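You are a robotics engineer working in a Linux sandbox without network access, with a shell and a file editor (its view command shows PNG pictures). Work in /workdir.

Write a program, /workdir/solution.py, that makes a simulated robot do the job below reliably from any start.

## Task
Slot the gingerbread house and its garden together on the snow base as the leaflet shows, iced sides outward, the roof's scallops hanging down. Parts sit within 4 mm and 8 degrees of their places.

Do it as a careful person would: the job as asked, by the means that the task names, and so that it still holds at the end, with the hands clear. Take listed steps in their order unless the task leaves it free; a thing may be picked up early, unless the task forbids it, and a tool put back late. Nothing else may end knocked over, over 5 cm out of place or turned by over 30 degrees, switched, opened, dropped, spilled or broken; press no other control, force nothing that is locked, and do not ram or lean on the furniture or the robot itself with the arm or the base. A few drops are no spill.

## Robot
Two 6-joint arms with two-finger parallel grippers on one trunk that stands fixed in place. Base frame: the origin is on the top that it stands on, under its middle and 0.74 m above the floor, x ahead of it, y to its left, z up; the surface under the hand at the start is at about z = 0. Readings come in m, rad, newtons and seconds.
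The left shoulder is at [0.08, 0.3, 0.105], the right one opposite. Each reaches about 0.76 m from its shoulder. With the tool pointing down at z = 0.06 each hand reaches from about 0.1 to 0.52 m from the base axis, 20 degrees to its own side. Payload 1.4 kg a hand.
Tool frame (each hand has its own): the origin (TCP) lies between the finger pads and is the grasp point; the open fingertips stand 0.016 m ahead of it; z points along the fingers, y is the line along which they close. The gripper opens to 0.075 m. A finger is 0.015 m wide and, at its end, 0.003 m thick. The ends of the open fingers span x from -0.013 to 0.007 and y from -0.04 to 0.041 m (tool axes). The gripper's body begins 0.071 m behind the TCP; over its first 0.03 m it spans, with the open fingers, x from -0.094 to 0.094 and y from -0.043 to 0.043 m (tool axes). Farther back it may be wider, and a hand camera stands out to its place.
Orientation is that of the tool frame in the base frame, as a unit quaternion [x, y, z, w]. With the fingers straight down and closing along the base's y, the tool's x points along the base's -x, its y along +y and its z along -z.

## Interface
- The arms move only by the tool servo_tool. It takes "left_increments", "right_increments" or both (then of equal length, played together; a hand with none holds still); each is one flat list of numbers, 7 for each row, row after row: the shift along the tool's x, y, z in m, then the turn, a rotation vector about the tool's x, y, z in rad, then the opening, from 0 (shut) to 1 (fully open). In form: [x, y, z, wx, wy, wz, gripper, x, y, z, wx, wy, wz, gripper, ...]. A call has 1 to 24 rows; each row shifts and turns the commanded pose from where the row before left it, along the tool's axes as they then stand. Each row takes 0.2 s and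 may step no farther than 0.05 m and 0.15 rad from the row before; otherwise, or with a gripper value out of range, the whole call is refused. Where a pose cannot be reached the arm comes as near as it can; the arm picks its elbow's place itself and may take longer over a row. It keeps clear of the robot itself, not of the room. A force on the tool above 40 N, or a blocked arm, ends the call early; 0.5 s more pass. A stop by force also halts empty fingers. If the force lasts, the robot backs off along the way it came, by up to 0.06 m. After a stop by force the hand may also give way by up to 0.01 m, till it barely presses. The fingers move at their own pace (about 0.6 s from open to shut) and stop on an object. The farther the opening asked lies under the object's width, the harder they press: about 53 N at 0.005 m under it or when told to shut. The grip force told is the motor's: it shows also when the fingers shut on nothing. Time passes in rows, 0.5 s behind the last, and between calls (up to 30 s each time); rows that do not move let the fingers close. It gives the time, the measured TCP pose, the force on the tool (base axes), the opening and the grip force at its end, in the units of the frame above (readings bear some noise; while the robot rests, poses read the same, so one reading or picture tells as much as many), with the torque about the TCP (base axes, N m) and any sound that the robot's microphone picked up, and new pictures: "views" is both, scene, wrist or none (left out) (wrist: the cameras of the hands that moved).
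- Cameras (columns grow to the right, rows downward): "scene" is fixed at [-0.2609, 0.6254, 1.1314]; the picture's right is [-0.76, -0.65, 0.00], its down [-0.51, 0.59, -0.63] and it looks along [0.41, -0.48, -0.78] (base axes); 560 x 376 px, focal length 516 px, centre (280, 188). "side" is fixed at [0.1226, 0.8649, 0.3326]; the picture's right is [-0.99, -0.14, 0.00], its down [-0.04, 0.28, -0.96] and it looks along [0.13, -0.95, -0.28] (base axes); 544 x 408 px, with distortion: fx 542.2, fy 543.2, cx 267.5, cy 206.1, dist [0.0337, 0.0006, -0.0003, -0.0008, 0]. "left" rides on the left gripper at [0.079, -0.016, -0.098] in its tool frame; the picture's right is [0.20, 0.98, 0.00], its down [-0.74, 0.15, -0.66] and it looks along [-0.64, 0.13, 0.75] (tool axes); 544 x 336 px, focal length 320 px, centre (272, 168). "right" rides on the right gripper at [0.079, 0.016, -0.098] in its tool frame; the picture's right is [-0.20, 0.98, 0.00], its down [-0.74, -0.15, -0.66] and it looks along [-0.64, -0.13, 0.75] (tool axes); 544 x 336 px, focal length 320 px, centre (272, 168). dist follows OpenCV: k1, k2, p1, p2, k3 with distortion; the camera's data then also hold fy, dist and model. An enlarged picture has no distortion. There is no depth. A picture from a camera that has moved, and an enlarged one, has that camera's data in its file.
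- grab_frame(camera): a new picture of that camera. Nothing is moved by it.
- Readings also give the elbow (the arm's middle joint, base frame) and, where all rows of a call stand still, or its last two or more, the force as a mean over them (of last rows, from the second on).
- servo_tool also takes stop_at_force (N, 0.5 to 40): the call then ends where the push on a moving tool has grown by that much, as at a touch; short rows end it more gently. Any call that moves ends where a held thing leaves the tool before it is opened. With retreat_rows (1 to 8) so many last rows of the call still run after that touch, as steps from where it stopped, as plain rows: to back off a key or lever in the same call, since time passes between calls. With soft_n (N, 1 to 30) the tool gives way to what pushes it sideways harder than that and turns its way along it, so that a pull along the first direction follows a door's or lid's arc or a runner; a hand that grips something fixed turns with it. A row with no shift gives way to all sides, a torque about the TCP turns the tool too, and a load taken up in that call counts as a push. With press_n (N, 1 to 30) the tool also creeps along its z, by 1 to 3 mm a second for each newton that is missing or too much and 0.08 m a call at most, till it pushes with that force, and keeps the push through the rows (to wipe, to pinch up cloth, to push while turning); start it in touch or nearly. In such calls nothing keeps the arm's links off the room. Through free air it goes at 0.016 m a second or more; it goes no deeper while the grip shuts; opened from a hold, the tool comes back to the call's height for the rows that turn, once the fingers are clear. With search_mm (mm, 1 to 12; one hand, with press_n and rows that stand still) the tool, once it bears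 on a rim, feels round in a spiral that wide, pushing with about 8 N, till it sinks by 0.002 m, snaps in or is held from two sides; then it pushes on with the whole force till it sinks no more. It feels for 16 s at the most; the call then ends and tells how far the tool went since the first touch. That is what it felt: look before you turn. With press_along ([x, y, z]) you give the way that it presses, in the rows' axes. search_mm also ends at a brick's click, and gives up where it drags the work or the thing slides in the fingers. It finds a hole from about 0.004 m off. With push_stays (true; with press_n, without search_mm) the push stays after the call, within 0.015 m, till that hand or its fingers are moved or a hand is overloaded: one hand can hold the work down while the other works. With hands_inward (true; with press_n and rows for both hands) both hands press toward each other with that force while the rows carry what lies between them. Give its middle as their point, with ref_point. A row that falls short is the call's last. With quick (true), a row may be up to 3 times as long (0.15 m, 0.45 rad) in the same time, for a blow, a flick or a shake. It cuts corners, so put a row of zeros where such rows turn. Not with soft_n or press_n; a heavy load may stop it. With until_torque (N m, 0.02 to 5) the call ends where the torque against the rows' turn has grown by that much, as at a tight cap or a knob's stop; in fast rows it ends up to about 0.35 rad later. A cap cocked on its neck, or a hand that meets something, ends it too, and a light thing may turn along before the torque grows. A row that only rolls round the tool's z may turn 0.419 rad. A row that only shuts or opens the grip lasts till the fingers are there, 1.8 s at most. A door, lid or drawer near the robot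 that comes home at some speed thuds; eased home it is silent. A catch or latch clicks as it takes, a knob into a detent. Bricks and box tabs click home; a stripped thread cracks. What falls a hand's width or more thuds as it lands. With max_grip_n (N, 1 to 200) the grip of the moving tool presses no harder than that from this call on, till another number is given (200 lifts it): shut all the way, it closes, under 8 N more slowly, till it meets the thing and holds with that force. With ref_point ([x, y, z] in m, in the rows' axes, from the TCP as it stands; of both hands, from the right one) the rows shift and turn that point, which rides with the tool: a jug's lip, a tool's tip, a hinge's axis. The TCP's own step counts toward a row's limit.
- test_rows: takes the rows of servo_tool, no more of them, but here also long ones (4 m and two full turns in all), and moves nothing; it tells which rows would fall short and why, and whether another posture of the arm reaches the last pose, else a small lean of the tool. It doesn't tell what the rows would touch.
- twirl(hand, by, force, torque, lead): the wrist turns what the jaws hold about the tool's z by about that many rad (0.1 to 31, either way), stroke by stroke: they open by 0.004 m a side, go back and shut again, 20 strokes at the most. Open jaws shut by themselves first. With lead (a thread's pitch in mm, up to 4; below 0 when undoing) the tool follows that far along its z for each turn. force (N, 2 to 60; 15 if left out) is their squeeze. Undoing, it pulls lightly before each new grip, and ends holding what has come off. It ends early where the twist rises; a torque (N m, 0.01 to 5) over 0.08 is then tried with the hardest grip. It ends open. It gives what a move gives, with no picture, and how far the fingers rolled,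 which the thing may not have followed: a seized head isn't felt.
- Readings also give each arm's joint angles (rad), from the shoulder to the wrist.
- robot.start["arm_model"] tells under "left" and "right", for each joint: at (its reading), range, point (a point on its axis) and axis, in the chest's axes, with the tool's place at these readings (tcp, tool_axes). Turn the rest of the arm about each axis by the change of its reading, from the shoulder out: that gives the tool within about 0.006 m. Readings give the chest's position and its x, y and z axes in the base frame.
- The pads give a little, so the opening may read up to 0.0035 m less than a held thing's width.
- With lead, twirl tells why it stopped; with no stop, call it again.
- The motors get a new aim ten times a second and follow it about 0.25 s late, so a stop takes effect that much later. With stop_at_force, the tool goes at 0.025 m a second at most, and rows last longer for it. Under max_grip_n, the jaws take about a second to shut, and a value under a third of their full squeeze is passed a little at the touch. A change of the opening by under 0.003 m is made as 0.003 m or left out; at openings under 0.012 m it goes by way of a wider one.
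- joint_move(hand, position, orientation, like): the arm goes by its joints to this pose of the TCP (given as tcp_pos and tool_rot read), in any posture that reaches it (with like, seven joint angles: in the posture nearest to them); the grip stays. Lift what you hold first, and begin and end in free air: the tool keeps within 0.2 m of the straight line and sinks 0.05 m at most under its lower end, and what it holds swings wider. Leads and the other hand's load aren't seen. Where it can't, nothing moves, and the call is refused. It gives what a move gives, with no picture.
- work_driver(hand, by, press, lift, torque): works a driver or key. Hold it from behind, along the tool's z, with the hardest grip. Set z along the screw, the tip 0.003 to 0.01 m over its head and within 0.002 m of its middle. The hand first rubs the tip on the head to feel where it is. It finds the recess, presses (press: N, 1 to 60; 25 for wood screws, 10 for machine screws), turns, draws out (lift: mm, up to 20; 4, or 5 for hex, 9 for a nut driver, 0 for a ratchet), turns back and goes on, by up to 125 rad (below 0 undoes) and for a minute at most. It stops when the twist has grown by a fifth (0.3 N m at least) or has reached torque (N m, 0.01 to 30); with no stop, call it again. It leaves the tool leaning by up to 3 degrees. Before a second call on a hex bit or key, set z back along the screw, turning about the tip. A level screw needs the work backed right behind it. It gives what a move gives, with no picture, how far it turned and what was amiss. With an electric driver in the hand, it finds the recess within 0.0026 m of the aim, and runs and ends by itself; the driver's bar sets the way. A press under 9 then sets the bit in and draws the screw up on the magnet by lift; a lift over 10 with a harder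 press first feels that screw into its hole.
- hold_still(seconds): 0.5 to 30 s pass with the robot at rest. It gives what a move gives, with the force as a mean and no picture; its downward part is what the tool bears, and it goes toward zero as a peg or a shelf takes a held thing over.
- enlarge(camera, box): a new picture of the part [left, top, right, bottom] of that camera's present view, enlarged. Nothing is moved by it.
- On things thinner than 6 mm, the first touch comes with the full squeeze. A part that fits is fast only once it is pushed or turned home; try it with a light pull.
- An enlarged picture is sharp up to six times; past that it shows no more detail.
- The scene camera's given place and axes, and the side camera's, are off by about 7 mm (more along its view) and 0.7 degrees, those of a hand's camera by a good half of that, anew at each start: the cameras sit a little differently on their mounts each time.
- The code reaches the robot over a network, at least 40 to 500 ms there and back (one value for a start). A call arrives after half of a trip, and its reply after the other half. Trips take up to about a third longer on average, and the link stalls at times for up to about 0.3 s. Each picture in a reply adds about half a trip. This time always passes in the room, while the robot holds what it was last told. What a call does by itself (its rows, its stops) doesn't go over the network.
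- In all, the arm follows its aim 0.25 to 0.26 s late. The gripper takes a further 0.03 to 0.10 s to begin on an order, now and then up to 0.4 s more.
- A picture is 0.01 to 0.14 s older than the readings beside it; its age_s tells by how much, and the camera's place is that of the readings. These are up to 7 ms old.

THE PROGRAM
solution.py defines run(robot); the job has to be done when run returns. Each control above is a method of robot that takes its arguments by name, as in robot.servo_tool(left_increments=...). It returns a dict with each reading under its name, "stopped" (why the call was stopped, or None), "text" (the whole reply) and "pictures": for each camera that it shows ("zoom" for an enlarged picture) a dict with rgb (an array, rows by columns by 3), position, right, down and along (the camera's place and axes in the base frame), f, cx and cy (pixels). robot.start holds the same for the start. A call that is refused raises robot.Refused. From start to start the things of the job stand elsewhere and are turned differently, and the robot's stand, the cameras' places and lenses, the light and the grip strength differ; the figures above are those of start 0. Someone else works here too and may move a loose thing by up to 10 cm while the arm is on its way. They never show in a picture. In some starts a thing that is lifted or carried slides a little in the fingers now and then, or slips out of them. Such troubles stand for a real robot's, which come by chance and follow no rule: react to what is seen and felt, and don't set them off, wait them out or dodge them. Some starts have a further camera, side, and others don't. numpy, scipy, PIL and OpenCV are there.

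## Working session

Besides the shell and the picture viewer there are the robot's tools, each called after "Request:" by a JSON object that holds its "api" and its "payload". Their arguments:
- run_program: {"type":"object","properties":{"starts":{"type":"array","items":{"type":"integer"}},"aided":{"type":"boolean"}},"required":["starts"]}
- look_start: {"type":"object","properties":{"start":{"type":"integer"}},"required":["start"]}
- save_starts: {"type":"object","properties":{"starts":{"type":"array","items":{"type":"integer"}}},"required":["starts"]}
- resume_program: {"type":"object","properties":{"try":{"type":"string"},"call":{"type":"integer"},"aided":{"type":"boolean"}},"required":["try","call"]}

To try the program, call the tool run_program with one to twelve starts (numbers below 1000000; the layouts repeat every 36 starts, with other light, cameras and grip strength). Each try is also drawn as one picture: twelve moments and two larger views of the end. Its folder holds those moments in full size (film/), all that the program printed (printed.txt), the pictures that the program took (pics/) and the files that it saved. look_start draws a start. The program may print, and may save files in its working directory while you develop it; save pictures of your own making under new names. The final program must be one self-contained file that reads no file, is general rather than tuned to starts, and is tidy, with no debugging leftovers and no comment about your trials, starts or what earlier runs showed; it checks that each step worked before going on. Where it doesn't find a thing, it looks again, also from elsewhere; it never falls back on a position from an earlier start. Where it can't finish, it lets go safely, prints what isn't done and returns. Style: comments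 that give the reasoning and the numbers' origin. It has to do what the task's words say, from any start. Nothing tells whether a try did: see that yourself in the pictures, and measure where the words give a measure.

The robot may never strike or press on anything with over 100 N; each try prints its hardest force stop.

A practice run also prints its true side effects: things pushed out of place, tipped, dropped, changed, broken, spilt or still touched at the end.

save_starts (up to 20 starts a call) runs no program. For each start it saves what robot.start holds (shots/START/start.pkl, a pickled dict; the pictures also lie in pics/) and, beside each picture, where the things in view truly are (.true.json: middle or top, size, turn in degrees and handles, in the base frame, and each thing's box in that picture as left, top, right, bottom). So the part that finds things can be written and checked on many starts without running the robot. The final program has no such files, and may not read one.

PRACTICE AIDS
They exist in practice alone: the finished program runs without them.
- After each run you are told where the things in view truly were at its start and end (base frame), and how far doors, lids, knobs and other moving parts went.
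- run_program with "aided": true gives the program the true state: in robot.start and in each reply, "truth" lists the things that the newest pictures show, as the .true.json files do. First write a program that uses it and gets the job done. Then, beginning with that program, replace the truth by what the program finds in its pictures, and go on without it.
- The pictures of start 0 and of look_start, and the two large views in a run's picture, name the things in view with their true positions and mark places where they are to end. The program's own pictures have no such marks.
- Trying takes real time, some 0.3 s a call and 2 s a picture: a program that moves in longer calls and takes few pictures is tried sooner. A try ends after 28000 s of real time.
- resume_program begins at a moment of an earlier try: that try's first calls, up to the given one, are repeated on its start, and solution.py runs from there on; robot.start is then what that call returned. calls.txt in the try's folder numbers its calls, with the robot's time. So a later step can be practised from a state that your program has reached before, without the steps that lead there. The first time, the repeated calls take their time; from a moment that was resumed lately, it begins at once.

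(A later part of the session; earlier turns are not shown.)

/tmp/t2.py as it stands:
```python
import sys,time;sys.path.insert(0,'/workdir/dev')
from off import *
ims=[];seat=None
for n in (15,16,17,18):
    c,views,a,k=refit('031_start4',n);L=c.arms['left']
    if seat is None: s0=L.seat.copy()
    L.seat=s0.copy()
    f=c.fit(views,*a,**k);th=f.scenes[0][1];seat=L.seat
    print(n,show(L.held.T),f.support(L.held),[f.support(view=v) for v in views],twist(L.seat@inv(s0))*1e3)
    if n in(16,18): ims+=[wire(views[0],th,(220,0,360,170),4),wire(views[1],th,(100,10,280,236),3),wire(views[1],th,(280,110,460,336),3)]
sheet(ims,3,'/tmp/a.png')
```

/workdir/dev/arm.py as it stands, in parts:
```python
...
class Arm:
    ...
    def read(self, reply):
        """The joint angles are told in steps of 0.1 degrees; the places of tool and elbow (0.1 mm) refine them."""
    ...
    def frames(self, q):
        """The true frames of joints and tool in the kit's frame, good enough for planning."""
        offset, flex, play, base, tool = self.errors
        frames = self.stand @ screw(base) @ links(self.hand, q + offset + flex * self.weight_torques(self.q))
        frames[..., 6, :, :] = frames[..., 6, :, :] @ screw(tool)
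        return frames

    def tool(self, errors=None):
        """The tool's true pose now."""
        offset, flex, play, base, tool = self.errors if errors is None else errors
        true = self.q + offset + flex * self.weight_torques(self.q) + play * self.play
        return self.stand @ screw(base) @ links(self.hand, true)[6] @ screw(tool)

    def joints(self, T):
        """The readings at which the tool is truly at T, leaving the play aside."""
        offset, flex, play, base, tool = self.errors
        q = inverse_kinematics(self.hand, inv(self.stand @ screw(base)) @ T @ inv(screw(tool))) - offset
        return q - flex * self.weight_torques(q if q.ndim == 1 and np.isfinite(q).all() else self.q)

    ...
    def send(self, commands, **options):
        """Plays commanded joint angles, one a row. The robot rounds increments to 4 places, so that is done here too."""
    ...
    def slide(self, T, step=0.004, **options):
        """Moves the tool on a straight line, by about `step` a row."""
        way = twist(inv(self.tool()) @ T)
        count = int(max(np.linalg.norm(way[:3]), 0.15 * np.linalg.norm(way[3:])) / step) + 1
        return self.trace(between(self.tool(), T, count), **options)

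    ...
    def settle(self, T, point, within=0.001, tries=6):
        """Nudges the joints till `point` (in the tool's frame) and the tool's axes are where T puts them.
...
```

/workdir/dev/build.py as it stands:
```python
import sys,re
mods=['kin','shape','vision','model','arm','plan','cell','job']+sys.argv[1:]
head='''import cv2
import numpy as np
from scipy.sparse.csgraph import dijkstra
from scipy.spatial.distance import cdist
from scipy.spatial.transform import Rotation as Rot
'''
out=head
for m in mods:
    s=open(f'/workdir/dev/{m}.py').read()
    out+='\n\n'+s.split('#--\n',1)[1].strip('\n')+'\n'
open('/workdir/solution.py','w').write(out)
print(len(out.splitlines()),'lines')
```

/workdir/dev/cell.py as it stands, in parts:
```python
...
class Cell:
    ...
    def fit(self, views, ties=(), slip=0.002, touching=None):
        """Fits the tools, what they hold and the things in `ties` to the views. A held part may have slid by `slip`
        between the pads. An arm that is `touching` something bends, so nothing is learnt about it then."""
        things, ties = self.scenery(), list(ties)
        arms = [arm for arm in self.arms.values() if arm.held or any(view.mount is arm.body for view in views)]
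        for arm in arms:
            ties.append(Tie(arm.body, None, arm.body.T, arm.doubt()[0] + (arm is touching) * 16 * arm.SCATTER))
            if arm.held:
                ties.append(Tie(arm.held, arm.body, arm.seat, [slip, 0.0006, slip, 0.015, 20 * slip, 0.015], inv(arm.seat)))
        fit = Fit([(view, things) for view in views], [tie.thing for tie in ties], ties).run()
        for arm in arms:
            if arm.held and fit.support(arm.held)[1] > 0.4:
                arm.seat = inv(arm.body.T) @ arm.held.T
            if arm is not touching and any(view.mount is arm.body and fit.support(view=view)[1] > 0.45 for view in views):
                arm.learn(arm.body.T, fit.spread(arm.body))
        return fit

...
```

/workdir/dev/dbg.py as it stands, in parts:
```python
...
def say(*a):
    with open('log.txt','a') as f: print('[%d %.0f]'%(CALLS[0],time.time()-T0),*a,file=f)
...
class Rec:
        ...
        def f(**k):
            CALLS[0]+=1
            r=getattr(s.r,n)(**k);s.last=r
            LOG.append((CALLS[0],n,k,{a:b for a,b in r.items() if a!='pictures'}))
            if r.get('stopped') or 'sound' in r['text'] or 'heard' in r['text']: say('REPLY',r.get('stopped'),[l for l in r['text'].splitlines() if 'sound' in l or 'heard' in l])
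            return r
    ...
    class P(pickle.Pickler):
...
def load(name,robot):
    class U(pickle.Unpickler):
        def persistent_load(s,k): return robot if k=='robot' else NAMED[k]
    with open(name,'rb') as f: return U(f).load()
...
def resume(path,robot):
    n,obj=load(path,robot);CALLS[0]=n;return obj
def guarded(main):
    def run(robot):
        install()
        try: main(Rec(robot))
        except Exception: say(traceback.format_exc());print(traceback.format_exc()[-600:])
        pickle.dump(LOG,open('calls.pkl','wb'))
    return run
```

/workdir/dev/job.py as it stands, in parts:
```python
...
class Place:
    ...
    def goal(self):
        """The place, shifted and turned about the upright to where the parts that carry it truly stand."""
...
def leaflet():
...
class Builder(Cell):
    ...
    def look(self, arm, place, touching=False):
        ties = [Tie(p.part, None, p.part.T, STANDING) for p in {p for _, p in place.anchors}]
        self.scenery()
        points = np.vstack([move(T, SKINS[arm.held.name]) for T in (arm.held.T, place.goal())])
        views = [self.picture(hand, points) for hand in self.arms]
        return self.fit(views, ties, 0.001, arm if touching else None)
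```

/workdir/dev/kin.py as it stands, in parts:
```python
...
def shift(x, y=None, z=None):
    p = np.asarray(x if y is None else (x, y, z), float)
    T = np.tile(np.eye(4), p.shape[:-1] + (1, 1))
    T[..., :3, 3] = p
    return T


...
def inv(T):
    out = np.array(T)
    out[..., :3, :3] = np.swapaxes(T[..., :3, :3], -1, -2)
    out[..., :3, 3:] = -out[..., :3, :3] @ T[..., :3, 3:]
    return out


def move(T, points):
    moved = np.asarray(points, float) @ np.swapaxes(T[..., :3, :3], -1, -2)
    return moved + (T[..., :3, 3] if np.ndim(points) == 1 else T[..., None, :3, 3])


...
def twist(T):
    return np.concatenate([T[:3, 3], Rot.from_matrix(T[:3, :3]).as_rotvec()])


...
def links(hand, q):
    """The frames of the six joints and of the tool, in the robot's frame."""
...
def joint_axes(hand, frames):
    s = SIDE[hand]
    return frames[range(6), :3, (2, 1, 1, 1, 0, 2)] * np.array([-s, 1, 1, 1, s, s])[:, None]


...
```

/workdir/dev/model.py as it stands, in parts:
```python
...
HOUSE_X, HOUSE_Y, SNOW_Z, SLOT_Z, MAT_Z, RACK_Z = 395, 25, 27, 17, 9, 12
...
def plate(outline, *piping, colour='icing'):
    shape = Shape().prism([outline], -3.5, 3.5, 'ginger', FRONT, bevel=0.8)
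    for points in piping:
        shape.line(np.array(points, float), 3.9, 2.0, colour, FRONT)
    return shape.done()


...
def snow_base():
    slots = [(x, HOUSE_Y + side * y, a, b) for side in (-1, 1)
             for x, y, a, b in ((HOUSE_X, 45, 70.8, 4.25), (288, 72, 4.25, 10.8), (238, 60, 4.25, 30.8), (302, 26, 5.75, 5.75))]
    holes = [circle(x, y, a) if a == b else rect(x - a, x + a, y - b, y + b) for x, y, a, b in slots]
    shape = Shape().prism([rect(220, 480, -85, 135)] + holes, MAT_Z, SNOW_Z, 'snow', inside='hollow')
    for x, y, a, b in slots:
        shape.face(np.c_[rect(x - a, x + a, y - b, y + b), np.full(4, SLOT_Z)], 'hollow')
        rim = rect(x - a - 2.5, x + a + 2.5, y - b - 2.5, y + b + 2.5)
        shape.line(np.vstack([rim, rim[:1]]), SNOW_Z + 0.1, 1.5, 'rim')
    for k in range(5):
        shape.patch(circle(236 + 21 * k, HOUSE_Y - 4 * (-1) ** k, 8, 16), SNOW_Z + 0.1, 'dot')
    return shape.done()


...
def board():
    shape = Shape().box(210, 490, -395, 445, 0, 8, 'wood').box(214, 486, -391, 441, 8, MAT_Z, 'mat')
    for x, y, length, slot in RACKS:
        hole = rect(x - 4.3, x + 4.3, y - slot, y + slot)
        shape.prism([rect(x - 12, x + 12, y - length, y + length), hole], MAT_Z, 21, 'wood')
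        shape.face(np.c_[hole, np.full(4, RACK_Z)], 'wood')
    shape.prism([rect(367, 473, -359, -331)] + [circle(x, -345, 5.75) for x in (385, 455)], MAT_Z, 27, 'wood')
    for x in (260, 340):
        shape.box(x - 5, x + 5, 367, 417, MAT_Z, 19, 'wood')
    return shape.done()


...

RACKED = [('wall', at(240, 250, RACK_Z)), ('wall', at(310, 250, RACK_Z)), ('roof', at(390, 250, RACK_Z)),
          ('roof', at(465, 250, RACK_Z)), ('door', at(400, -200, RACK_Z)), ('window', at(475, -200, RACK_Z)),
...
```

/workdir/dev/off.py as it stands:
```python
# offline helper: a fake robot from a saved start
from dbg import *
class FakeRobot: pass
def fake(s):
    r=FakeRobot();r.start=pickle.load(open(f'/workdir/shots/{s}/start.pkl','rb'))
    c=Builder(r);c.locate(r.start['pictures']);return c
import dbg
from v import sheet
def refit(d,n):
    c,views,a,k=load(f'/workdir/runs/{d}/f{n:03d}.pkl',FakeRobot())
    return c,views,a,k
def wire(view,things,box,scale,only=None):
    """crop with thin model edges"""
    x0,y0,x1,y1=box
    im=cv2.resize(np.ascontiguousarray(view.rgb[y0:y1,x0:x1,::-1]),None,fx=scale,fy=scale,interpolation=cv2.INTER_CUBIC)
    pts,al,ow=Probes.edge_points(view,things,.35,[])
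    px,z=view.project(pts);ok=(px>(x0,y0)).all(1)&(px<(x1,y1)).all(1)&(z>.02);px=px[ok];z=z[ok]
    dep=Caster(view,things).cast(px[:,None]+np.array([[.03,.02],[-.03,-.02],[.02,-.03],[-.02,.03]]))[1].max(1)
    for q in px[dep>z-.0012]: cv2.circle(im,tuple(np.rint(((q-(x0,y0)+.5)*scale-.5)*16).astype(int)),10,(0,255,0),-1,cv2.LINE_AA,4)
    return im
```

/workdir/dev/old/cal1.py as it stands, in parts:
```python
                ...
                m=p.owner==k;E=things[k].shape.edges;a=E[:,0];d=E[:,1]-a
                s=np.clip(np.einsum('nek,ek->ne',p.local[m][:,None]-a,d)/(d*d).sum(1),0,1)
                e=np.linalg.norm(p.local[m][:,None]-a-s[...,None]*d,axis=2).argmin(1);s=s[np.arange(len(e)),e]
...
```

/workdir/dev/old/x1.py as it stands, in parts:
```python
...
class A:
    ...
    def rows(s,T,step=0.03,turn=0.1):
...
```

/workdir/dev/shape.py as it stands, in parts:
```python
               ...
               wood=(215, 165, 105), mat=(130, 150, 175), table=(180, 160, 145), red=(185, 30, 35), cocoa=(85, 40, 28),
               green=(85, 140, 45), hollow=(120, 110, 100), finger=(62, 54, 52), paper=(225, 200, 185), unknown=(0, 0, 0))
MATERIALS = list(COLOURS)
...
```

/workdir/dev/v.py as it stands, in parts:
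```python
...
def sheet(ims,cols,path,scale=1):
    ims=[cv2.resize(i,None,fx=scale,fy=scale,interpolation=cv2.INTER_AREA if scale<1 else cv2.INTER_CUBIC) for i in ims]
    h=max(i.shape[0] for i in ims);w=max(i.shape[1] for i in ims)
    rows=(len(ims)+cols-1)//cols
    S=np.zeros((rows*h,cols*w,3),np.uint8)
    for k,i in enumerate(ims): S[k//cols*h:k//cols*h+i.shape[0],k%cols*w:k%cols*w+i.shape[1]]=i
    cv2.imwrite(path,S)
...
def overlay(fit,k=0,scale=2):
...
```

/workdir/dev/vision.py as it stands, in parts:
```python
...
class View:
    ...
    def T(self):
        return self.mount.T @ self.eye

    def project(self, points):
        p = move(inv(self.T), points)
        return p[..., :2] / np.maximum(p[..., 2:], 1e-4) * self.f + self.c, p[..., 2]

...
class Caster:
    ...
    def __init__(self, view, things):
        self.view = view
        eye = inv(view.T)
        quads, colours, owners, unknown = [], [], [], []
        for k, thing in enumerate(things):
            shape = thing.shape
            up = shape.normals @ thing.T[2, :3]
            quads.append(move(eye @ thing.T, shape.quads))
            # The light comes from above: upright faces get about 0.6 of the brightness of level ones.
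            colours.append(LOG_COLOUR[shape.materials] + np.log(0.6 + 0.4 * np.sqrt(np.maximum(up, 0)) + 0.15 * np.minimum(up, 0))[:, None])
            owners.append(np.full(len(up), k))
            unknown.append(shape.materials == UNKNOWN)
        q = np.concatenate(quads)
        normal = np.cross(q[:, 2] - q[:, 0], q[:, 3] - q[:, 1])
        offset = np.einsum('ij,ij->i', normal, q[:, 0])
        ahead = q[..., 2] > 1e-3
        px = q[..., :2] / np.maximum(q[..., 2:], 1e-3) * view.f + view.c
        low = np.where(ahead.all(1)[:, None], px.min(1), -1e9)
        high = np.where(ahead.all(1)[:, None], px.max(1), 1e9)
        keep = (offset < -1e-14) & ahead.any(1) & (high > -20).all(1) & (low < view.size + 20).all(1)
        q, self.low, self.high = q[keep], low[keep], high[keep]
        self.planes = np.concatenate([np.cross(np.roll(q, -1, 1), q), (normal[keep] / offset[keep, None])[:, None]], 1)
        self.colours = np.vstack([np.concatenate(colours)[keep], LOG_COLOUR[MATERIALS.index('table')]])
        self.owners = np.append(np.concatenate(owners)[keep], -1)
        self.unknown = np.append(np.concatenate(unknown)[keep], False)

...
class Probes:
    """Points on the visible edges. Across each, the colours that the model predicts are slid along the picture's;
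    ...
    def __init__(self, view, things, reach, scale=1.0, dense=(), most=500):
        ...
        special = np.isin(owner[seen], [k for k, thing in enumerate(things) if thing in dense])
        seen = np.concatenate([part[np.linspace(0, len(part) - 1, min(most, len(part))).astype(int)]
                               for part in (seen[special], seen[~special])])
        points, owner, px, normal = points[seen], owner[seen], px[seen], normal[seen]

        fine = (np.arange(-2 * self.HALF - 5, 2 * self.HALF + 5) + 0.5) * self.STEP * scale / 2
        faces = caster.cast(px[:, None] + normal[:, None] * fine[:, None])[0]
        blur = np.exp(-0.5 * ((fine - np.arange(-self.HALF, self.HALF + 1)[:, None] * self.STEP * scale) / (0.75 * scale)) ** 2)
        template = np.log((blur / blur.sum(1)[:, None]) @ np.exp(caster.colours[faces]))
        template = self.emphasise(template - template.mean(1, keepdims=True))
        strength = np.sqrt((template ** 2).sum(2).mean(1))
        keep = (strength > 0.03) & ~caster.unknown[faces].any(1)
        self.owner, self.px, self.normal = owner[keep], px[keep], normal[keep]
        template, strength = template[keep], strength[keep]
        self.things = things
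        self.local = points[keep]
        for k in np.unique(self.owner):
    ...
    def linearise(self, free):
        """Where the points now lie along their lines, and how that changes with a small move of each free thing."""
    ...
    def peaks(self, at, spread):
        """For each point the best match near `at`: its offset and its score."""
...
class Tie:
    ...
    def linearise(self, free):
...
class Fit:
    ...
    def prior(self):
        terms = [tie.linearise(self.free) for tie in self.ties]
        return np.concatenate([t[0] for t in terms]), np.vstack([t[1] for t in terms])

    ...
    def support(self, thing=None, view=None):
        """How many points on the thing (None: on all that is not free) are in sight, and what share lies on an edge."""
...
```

View /tmp/a.png

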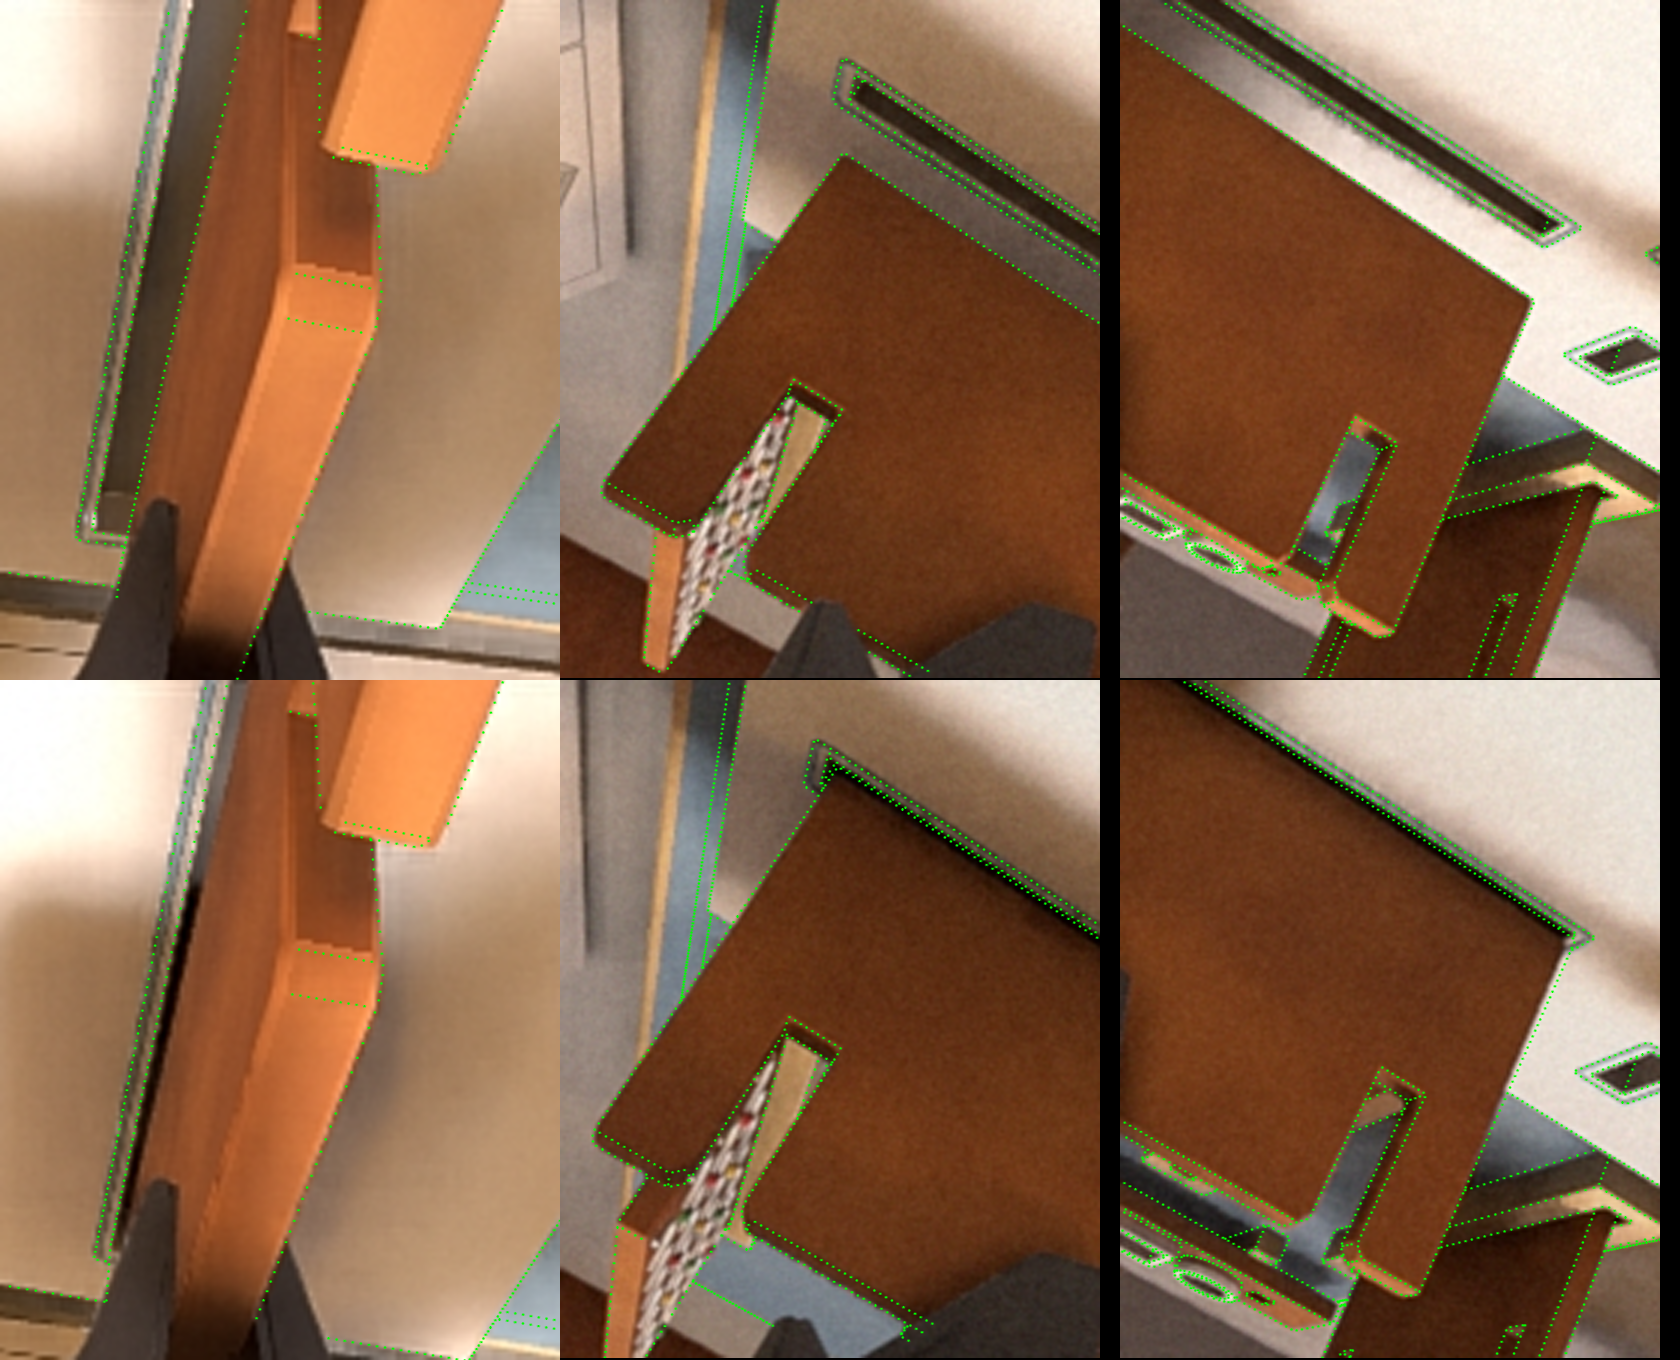

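```bash
cd /workdir/dev; sed -i 's/hollow=(120, 110, 100)/hollow=(90, 82, 74)/' shape.py; sed -i 's/\[slip, 0.0006, slip, 0.015, 20 \* slip, 0.015\]/[slip, 0.0003, slip, 0.004, 20 * slip, 0.004]/' cell.py; python3 /tmp/t2.py
cat > /tmp/t3.py <<'E'
import sys,time;sys.path.insert(0,'/workdir/dev')
from off import *
from v import rectify
ims=[]
for n in (3,4,5,6,7,8,9,10,11,12):
    c,views,a,k=refit('031_start4',n);f=c.fit(views,*a,**k);ims.append(overlay(f,0,1))
sheet(ims,3,'/tmp/a.png')
E
python3 /tmp/t3.py
```

```text
15 [308.  250.8  36.3] [ 0.4  0.7 -0.9] (110, 0.6818181818181818) [(464, 0.790948275862069)] [ 0.1 -0.  -0.6  0.6 -2.5 -0.5]
16 [391.7  74.   39.1] [ -1.6   2.2 -89.9] (497, 0.8148893360160966) [(481, 0.9501039501039501), (472, 0.7076271186440678)] [ 0.1  0.1 -0.4 -0.1  1.8  0.7]
17 [393.8  71.3  27.1] [ -0.3  -0.7 -90.2] (541, 0.7874306839186691) [(477, 0.9266247379454927), (480, 0.7270833333333333)] [-0.   0.2  0.2  3.8 -6.8  0.5]
18 [393.9  70.8  27.4] [ -0.3  -0.8 -90.2] (536, 0.792910447761194) [(474, 0.9219409282700421), (479, 0.7014613778705637)] [ 0.1  0.1 -0.1  3.3 -4.4 -0. ]
```

View /tmp/a.png

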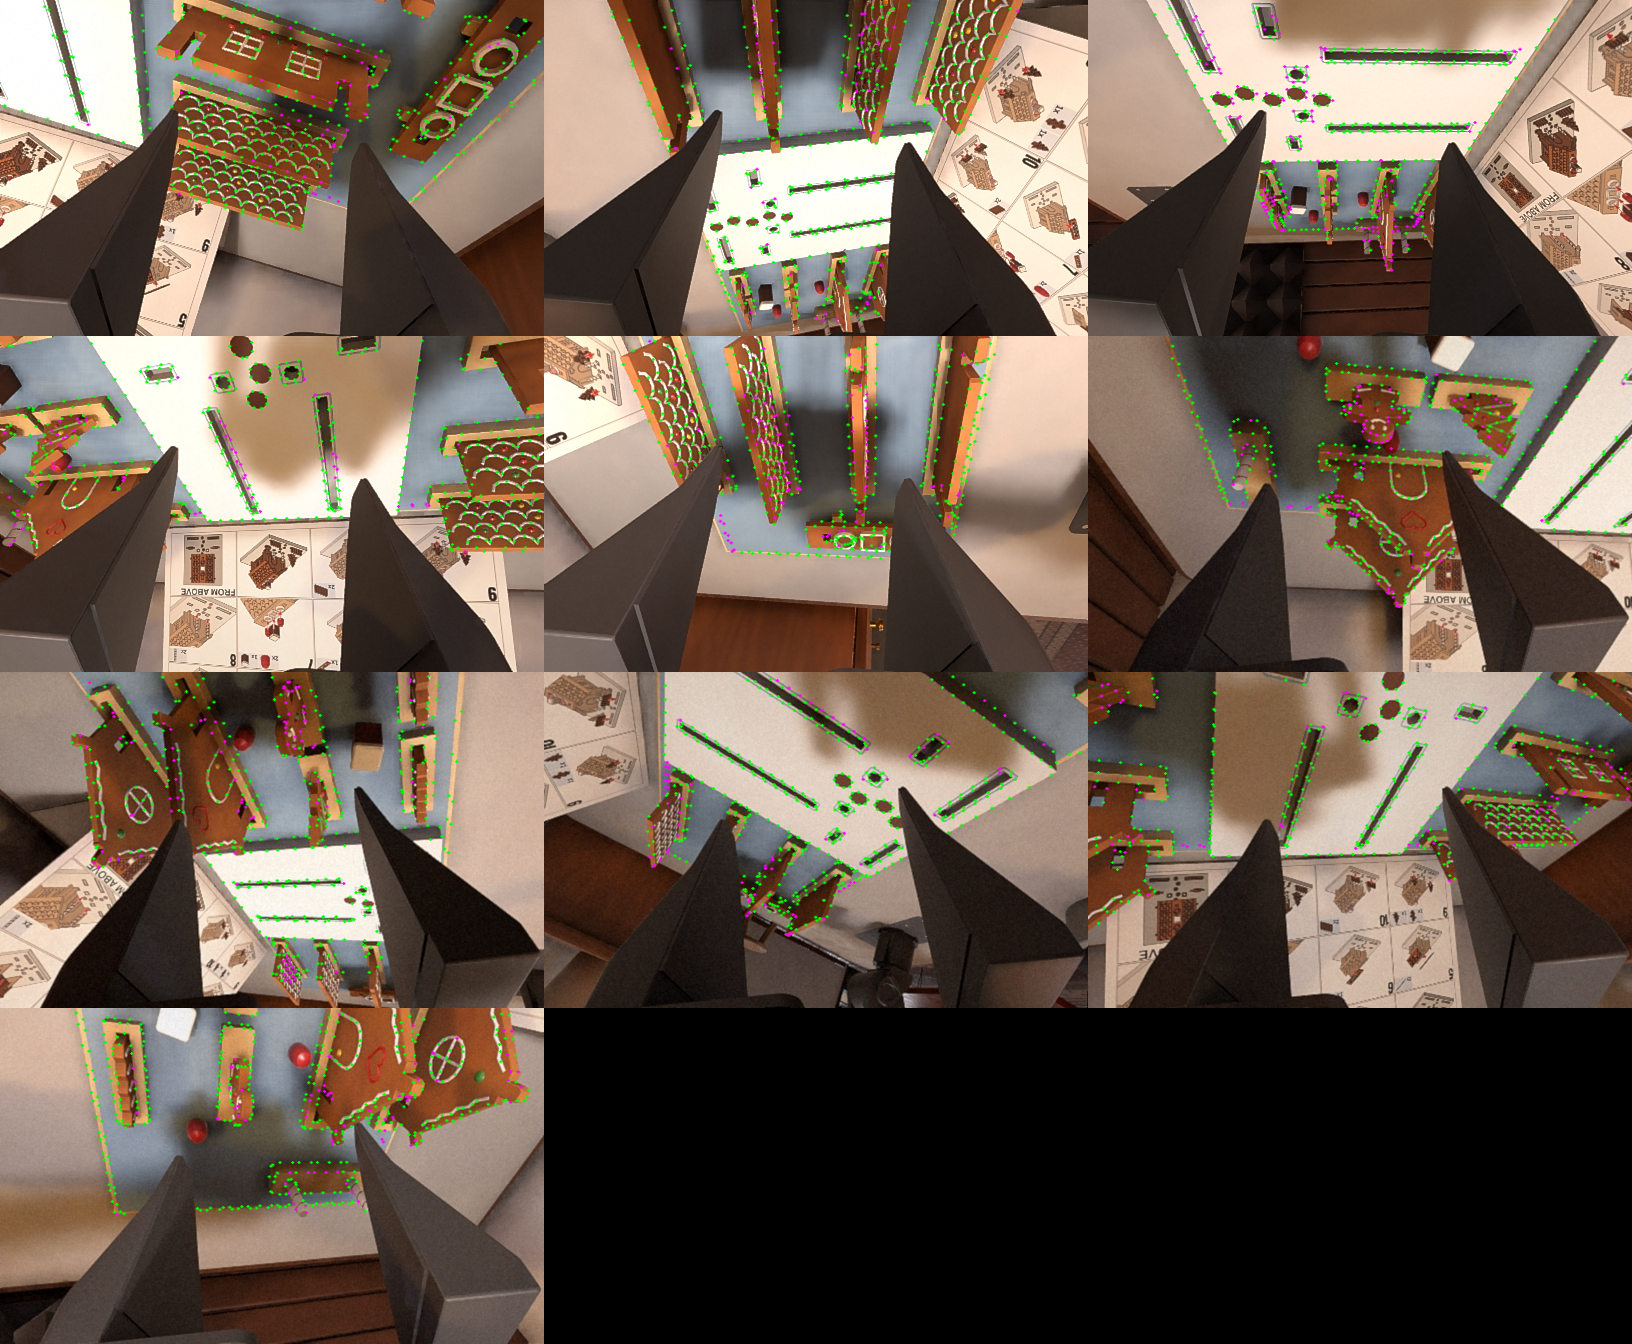

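```bash
cd /workdir/dev
sed -i "s/box(210, 490, -395, 445, 0, 8, 'wood').box(214, 486, -391, 441/box(210, 500, -395, 445, 0, 8, 'wood').box(214, 496, -391, 441/" model.py
cat > cal.py <<'E'
# usage: cal.py run:n1,n2 run:all ...   refines literals of model.py that are listed in PARAMS (regex with the number as group 1)
from off import *
import re,glob,model,sys
src=open('model.py').read().split('#--\n')[1].split('# Racks')[0]+'# Racks'+open('model.py').read().split('# Racks')[1].split('RACKED =')[0]
from calp import PARAMS
def build(j=None,d=0):
    s=src
    if j is not None:
        name,pat,*sg=PARAMS[j];n=[0]
        def sub(m):
            n[0]+=1;out=m.group(0)
            for g in range(m.re.groups,0,-1):
                a,b=m.start(g)-m.start(0),m.end(g)-m.start(0);out=out[:a]+'(%s+%r)'%(m.group(g),d*(sg[0][g-1] if sg else 1))+out[b:]
            return out
        s=re.sub(pat,sub,s);assert n[0],name
    ns=dict(vars(model));exec(s,ns);return ns['SHAPES']
alt=[build(j,.001) for j in range(len(PARAMS))];n=len(PARAMS)
H=np.eye(n)/3**2;g=np.zeros(n);used=0
for arg in sys.argv[1:]:
    d,ns=arg.split(':');ns=[int(f[-7:-4]) for f in sorted(glob.glob(f'../runs/{d}/f*.pkl'))] if ns=='all' else eval('[%s]'%ns)
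    for k in ns:
        c,views,a,kw=refit(d,k);f=c.fit(views,*a,**kw)
        if min(f.support(view=v)[1] for v in views)<.55: continue
        used+=1;r,P=f.prior();m=P.shape[1];A=np.zeros((n+m,n+m));b=np.zeros(n+m);A[n:,n:]=P.T@P;b[n:]=-P.T@r
        for v,things in f.scenes:
            p=Probes(v,things,8,1,f.free,1200)
            if not len(p.px): continue
            at_,Jc=p.linearise(f.free);J=np.zeros((len(at_),n+m));J[:,n:]=Jc
            for o in np.unique(p.owner):
                t=things[o];mk=p.owner==o;E=t.shape.edges;a0=E[:,0];dd=E[:,1]-a0
                s=np.clip(np.einsum('nek,ek->ne',p.local[mk][:,None]-a0,dd)/(dd*dd).sum(1),0,1)
                e=np.linalg.norm(p.local[mk][:,None]-a0-s[...,None]*dd,axis=2).argmin(1);s=s[np.arange(len(e)),e]
                for j in range(n):
                    E2=alt[j][t.name].edges
                    if np.array_equal(E2,E): continue
                    J[mk,j]=np.einsum('ij,ij->i',p.normal[mk],v.project(move(t.T,E2[e,0]+s[:,None]*(E2[e,1]-E2[e,0])))[0]-p.px[mk])/.001
            found,score=p.peaks(at_,1.5);w=score**6/(1+((found-at_)/1.5)**2)**2
            A+=J.T@(J*w[:,None]);b+=J.T@(w*(found-at_))
        K=A[:n,n:]@np.linalg.inv(A[n:,n:]);H+=A[:n,:n]-K@A[n:,:n];g+=b[:n]-K@b[n:]
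C=np.linalg.inv(H);d=C@g*1.3
print(used,'fits:',' '.join('%s %+.2f'%(PARAMS[j][0],d[j])+('(±%.1f)'%C[j,j]**.5 if C[j,j]>.01 else '') for j in range(n)))
E
cat > calp.py <<'E'
N=r'(-?[\d.]+)';X=r'-?[\d.]+'
def nth(prefix,k): return prefix+(X+', ')*k+N
PARAMS=[('board%d'%k,nth(r"shape = Shape\(\).box\(",k)) for k in range(4)]+[('mat%d'%k,nth(r"'wood'\).box\(",k)) for k in range(4)]
PARAMS+=[('rim',r'rim = rect\(x - a - %s, x \+ a \+ %s, y - b - %s, y \+ b \+ %s'%(N,N,N,N)),('rimz',r'rim\[:1\]\]\), SNOW_Z \+ '+N),('dotz',r'16\), SNOW_Z \+ '+N),
 ('slotL',r'HOUSE_X, 45, '+N),('slotW',r'HOUSE_X, 45, %s, %s'%(X,N)),('slotY',r'HOUSE_X, (45),'),('treeW',r'\(288, 72, '+N),('treeL',r'\(288, 72, %s, %s'%(X,N)),('treeY',r'\(288, (72)'),('treeX',r'\((288), 72'),
 ('fenW',r'\(238, 60, '+N),('fenL',r'\(238, 60, %s, %s'%(X,N)),('fenX',r'\((238), 60'),('fenY',r'\(238, (60)'),('stickX',r'\((302), 26'),('stickY',r'\(302, (26)'),('houseX',r'\((HOUSE_X), 45'),
 ('bevel',r'bevel='+N),('thick',r'\[outline\], (-3.5), (3.5)',(-1,1)),('pipez',r'float\), '+N),
 ('wallL',r'mirrored\(\[\((70), 0\), \((70),'),('wallH',r'\(70, (70)\), \(%s, (70)\).*\(%s, (70)\)\]\)'%(X,X))]
PARAMS+=[('base%d'%k,nth(r"Shape\(\).prism\(\[rect\((?=220)",k)) for k in range(4)]
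E
time python3 cal.py 031_start4:all 032_start4:all 030_start11:all 030_start4:all 027_start4:all 024_start11:all 011_start0:all 2>&1 | tail -5
```

```text
51 fits: board0 -0.11 board1 -0.28 board2 -0.14(±0.2) board3 -0.23(±0.2) mat0 +0.04 mat1 -0.16 mat2 +0.10(±0.2) mat3 -0.34(±0.2) rim -0.42 rimz -0.01 dotz +0.19 slotL -0.18 slotW -0.22 slotY +0.03 treeW -0.25 treeL -0.22(±0.1) treeY +0.00(±0.1) treeX -0.07 fenW -0.23 fenL -0.10(±0.2) fenX -0.02 fenY +0.09(±0.2) stickX -0.14 stickY -0.02 houseX -0.00 bevel -0.50 thick -0.20 pipez +0.11 wallL -0.19 wallH +0.09 base0 +0.08(±0.1) base1 +0.20 base2 -0.10 base3 -0.02
real	0m9.871s
user	0m17.203s
sys	0m0.380s
```

```bash
cd /workdir/dev; python3 - <<'E'
s=open('vision.py').read()
s=s.replace("template = np.log((blur / blur.sum(1)[:, None]) @ np.exp(caster.colours[faces]))","# Light is blurred before the camera's gamma of 2.2, so the brighter side of an edge spreads.\n        template = np.log((blur / blur.sum(1)[:, None]) @ np.exp(2.2 * caster.colours[faces])) / 2.2")
open('vision.py','w').write(s)
E
python3 cal.py 031_start4:all 032_start4:all 030_start11:all 030_start4:all 027_start4:all 024_start11:all 011_start0:all 2>&1 | tail -5;python3 cal.py 031_start4:16,17,18 032_start4:all
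```

```text
51 fits: board0 -0.11 board1 -0.23 board2 -0.16(±0.2) board3 -0.21(±0.2) mat0 +0.02 mat1 -0.08 mat2 +0.08(±0.2) mat3 -0.28(±0.2) rim -0.49 rimz +0.02 dotz +0.15 slotL +0.09 slotW +0.01 slotY +0.04 treeW +0.01 treeL +0.11(±0.1) treeY +0.01(±0.1) treeX -0.10 fenW +0.03 fenL +0.29(±0.2) fenX -0.04 fenY +0.07(±0.2) stickX -0.09 stickY -0.00 houseX -0.02 bevel -0.74 thick -0.18 pipez +0.11 wallL -0.06 wallH +0.11 base0 +0.18(±0.1) base1 +0.13 base2 -0.03 base3 -0.13
4 fits: board0 +0.31(±1.0) board1 -0.21(±0.1) board2 +0.00(±3.0) board3 -0.33(±1.7) mat0 +0.08(±0.8) mat1 -0.01(±0.1) mat2 -0.00(±3.0) mat3 -0.38(±1.7) rim -0.48 rimz +0.04 dotz +0.14(±0.1) slotL +0.11(±0.1) slotW -0.09 slotY +0.01 treeW -0.11(±0.1) treeL +0.06(±0.2) treeY -0.07(±0.2) treeX -0.18(±0.1) fenW -0.07(±2.1) fenL +0.19(±2.1) fenX -0.07(±2.1) fenY +0.19(±2.1) stickX -0.35(±0.2) stickY +0.05(±0.2) houseX -0.05(±0.1) bevel -0.61 thick -0.14 pipez -0.04 wallL -0.07 wallH -0.02 base0 -0.23(±0.9) base1 +0.05(±0.1) base2 +0.70(±0.4) base3 -0.13
```

```bash
cd /workdir/dev; sed -i 's/bevel=0.8/bevel=0.45/; s/rim = rect(x - a - 2.5, x + a + 2.5, y - b - 2.5, y + b + 2.5)/rim = rect(x - a - 2.0, x + a + 2.0, y - b - 2.0, y + b + 2.0)/; s/16), SNOW_Z + 0.1,/16), SNOW_Z + 0.25,/' model.py; python3 cal.py 031_start4:all 032_start4:all 030_start11:all 030_start4:all 027_start4:all 024_start11:all 011_start0:all 2>&1 | tail -5;python3 cal.py 031_start4:16,17,18 032_start4:all; python3 /tmp/t2.py
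```

```text
51 fits: board0 -0.14 board1 -0.25 board2 -0.15(±0.2) board3 -0.21(±0.2) mat0 +0.00 mat1 -0.10 mat2 +0.09(±0.2) mat3 -0.28(±0.2) rim -0.19 rimz +0.03 dotz -0.02 slotL +0.11 slotW +0.06 slotY +0.03 treeW +0.02 treeL +0.11(±0.1) treeY -0.00(±0.1) treeX -0.08 fenW +0.04 fenL +0.28(±0.1) fenX -0.05 fenY +0.03(±0.1) stickX -0.05 stickY -0.01 houseX +0.00 bevel -0.34 thick -0.09 pipez +0.06 wallL -0.09 wallH +0.08 base0 +0.15(±0.1) base1 +0.12 base2 -0.03 base3 -0.14
4 fits: board0 +0.02(±1.1) board1 -0.21(±0.1) board2 -0.00(±3.0) board3 -0.56(±1.7) mat0 -0.05(±0.8) mat1 -0.01(±0.1) mat2 -0.00(±3.0) mat3 -0.61(±1.8) rim -0.06 rimz +0.05 dotz -0.06 slotL +0.12(±0.1) slotW -0.02 slotY +0.03 treeW -0.15(±0.1) treeL -0.05(±0.2) treeY -0.10(±0.2) treeX -0.16(±0.1) fenW -0.09(±2.1) fenL +0.12(±2.1) fenX -0.09(±2.1) fenY +0.12(±2.1) stickX -0.27(±0.2) stickY +0.04(±0.2) houseX -0.00(±0.1) bevel -0.25 thick -0.10 pipez -0.06 wallL -0.07 wallH +0.03 base0 -0.25(±0.9) base1 +0.06(±0.1) base2 +0.60(±0.4) base3 -0.14
15 [308.  250.6  36.4] [ 0.3  0.6 -0.9] (117, 0.6666666666666666) [(465, 0.8688172043010752)] [ 0.1 -0.  -0.6  1.  -1.4 -1.3]
16 [391.8  74.1  39.1] [ -1.5   2.2 -89.9] (506, 0.8300395256916996) [(482, 0.9688796680497925), (474, 0.8945147679324894)] [ 0.1  0.  -0.5 -0.7  1.2  0.8]
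17 [393.9  71.2  27.3] [ -0.2  -0.7 -90.2] (541, 0.7966728280961183) [(481, 0.9376299376299376), (484, 0.890495867768595)] [-0.1  0.1 -0.   4.9 -7.7  0.4]
18 [394.   70.8  27.5] [ -0.3  -0.8 -90.2] (538, 0.7992565055762082) [(478, 0.9372384937238494), (481, 0.8856548856548857)] [ 0.1  0.1 -0.2  2.8 -5.   0. ]
```

```bash
cd /workdir/dev; cat > /tmp/t4.py <<'E'
import sys,time;sys.path.insert(0,'/workdir/dev')
from off import *
np.set_printoptions(precision=2)
c=fake(4);L=c.arms['left']
log=pickle.load(open('../runs/029_start4/calls.pkl','rb'))
groups={}
for n,name,k,r in log:
    if name!='servo_tool' or 'left_increments' not in k: continue
    q=L.q;L.read(r);rows=np.reshape(k['left_increments'],(-1,7));m=np.abs(rows[:,:6]).max()
    key=('still' if m==0 else 'tiny' if m<.00021 else 'relax' if len(rows)==1 else 'move',r['left_opening']>.01)
    groups.setdefault(key,[]).append(L.q-q)
for k,v in groups.items(): print(k,len(v),np.sqrt(np.mean(np.square(v),0))*1e3)
o=pickle.load(open('../runs/030_start4/o.pkl','rb'));log=pickle.load(open('../runs/030_start4/calls.pkl','rb'))
X=[];Y=[];i=0
for n,name,k,r in log:
    if name!='servo_tool' or 'left_increments' not in k: continue
    L.read(r)
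    if i<110 and np.abs(L.q-o[i][4]).max()<1e-6:
        fr=links('left',L.q);ax=joint_axes('left',fr);og=fr[:,:3,3]
        tau=np.cross(ax,og[6]-og[:6])@np.array(r['left_wrist_force'])+ax@np.array(r['left_wrist_torque'])
        X.append(o[i][3]-L.q);Y.append(tau);i+=1
X=np.array(X);Y=np.array(Y);print(len(X))
for j in range(6):
    p=np.polyfit(X[:,j],Y[:,j],1);print(j,p,np.std(Y[:,j]-np.polyval(p,X[:,j])),np.std(Y[:,j]))
M=np.array([x[4]-x[2] for x in o]);Ld=np.array([x[3]-x[2] for x in o]);md=np.array([x[1] for x in o])
for m in (0,1): print(m,[round(np.std(M[(md==m)&(Ld[:,j]==0),j])*1e3,2) for j in range(6)])
E
python3 /tmp/t4.py
```

```text
('still', True) 89 [ 70.65  57.11  92.36  20.72  24.76 101.12]
('tiny', False) 84 [0.85 0.31 0.39 2.93 1.42 1.59]
('still', False) 24 [0.07 0.01 0.05 0.05 0.06 0.05]
('move', True) 38 [37.68 56.83 94.89 65.02 16.22 37.5 ]
('relax', True) 95 [5.04 4.33 6.52 7.02 3.21 5.85]
110
0 [-24.9   -0.03] 0.20741049132263764 0.2430187899595143
1 [6.71 0.26] 0.5718882130806638 0.5809171755772543
2 [-64.7  -0.3] 0.6598400786675409 1.010187301321079
3 [-1.82  0.11] 0.7956964631176386 0.795937326404656
4 [-2.56  0.02] 0.10294300039793669 0.10583458874269339
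5 [-1.96 -0.01] 0.08314143600912081 0.08501668960004483
0 [np.float64(1.5), np.float64(1.11), np.float64(1.67), np.float64(2.13), np.float64(1.38), np.float64(0.93)]
1 [np.float64(1.5), np.float64(1.14), np.float64(2.93), np.float64(2.32), np.float64(1.47), np.float64(1.48)]
```

```bash
cd /workdir/dev; cat > x.py <<'E'
from dbg import *
#--
K=np.array([80,80,80,30,10,10.])
def nudge(A,T,point,F,extra,dither=0):
    fr=A.frames(A.q);ax=joint_axes(A.hand,fr);tau=np.cross(ax,move(fr[6],point)-fr[:6,:3,3])@(0,0,-F)
    error=A.joints(T)-A.q-A.errors[2]*A.play
    way=np.sign(error)*(np.abs(error)>.0015)
    lead=(error-A.errors[2]*(way-A.play)+way*(A.FRICTION-.002+extra))*np.abs(way)
    lead[1]=A.FRICTION[1];lead+=tau/K
    before=A.q
    if dither:
        a=np.arange(1,13)*np.pi/3;amp=np.r_[np.ones(10),.5,0]*dither
        mid=A.q+error*(1,0,1,1,1,1)+tau/K+np.array([0,A.FRICTION[1],0,0,0,0])
        A.send(mid+np.outer(amp*np.cos(a),[.009,0,0,0,0,0])+np.outer(amp*np.sin(a),[0,0,0,.017,0,0]))
    else: A.send([A.q+lead])
    return np.where((way*(A.q-before)<.6*np.abs(error))&(way!=0),np.minimum(extra+.002,.008),0)
def main(robot):
    b=resume('/workdir/runs/031_start4/c_b.pkl',robot);L,R=b.arms['left'],b.arms['right'];pl=b.places[0]
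    rng=np.random.default_rng(0);G=pl.goal();top=shift(0,0,.01)@G
    L.seat=load('/workdir/runs/031_start4/f015.pkl',robot)[0].arms['left'].seat
    def err():
        e=twist(L.tool()@L.seat@inv(top)@shift(top[:3,3]));p=(L.tool()@L.seat)[:3,3]-top[:3,3];return '(%.1f %.1f z%.1f y%.0f)'%(*p*1e3,e[5]*1e3),p[2]
    L.slide(shift(0,0,.012)@top@inv(L.seat));b.look(L,pl)
    for trial in range(18):
        mode=trial%3
        L.slide(shift(*rng.normal(size=2)*.001,.005)@top@inv(L.seat));b.look(L,pl);out=[err()[0]];extra=np.zeros(6);pt=L.seat[:3,3]
        for k in range(12):
            if mode==0:
                L.settle(shift(0,0,.0015)@top@inv(L.seat),pt,.0008,4);out.append('s'+err()[0]);L.slide(shift(0,0,-.004)@top@inv(L.seat),.002)
            else:
                if k==0: L.slide(top@inv(L.seat),.002);out.append('d'+err()[0])
                extra=nudge(L,top@inv(L.seat),pt,2.5,extra,mode-1)
            s,z=err();out.append(s)
            if z<-.002: break
        say('MODE',mode,'n',k+1,*out)
        b.look(L,pl,True);say('   seen',err()[0])
run=guarded(main)
E
python3 build.py dbg x
```

```text
1519 lines
```

Request:
{"api": "resume_program", "payload": {"try": "031_start4", "call": 53}}

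```text
start 4: the program ran to its end; ended at 520 s after 364 calls; force stops 0; side effects: gb wall1 is still touched; picture: runs/033_start4/film.png
truly, at the start (base frame, m): gingerbread side wall middle [0.24, 0.25, 0.047], turned -90.0 degrees; gingerbread side wall middle [0.31, 0.25, 0.047], turned -90.0 degrees; gingerbread door gable middle [0.4, -0.2, 0.071], turned -90.0 degrees; gingerbread window gable middle [0.475, -0.2, 0.071], turned -90.0 degrees; gingerbread roof panel middle [0.39, 0.25, 0.045], turned -90.0 degrees; gingerbread roof panel middle [0.465, 0.25, 0.045], turned -90.0 degrees; gingerbread ridge strip middle [0.3, 0.392, 0.026], turned -90.0 degrees; gingerbread chimney middle [0.276, -0.197, 0.027], turned 73.0 degrees; gumdrop middle [0.372, -0.219, 0.02], turned -154.0 degrees; peppermint stick middle [0.385, -0.345, 0.042], turned -90.0 degrees; gingerbread fence middle [0.24, -0.155, 0.03], turned -90.0 degrees; gumdrop middle [0.291, -0.29, 0.02], turned -116.0 degrees; peppermint stick middle [0.455, -0.345, 0.042], turned -90.0 degrees; gingerbread fence middle [0.24, -0.245, 0.03], turned -90.0 degrees; gingerbread fir tree middle [0.32, -0.155, 0.05], turned -90.0 degrees; gingerbread man middle [0.32, -0.24, 0.047], turned -90.0 degrees
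truly, at the end (base frame, m): gingerbread side wall middle [0.24, 0.25, 0.047], turned -90.0 degrees; gingerbread side wall middle [0.398, 0.072, 0.062], turned -179.0 degrees; gingerbread door gable middle [0.4, -0.2, 0.071], turned -90.0 degrees; gingerbread window gable middle [0.475, -0.2, 0.071], turned -90.0 degrees; gingerbread roof panel middle [0.39, 0.25, 0.045], turned -90.0 degrees; gingerbread roof panel middle [0.465, 0.25, 0.045], turned -90.0 degrees; gingerbread ridge strip middle [0.3, 0.392, 0.026], turned -90.0 degrees; gingerbread chimney middle [0.276, -0.197, 0.027], turned 73.0 degrees; gumdrop middle [0.372, -0.219, 0.02], turned -154.0 degrees; peppermint stick middle [0.385, -0.345, 0.042], turned -90.0 degrees; gingerbread fence middle [0.24, -0.155, 0.03], turned -90.0 degrees; gumdrop middle [0.291, -0.29, 0.02], turned -117.0 degrees; peppermint stick middle [0.455, -0.345, 0.042], turned -90.0 degrees; gingerbread fence middle [0.24, -0.245, 0.03], turned -90.0 degrees; gingerbread fir tree middle [0.32, -0.155, 0.05], turned -90.0 degrees; gingerbread man middle [0.32, -0.24, 0.047], turned -90.0 degrees
```

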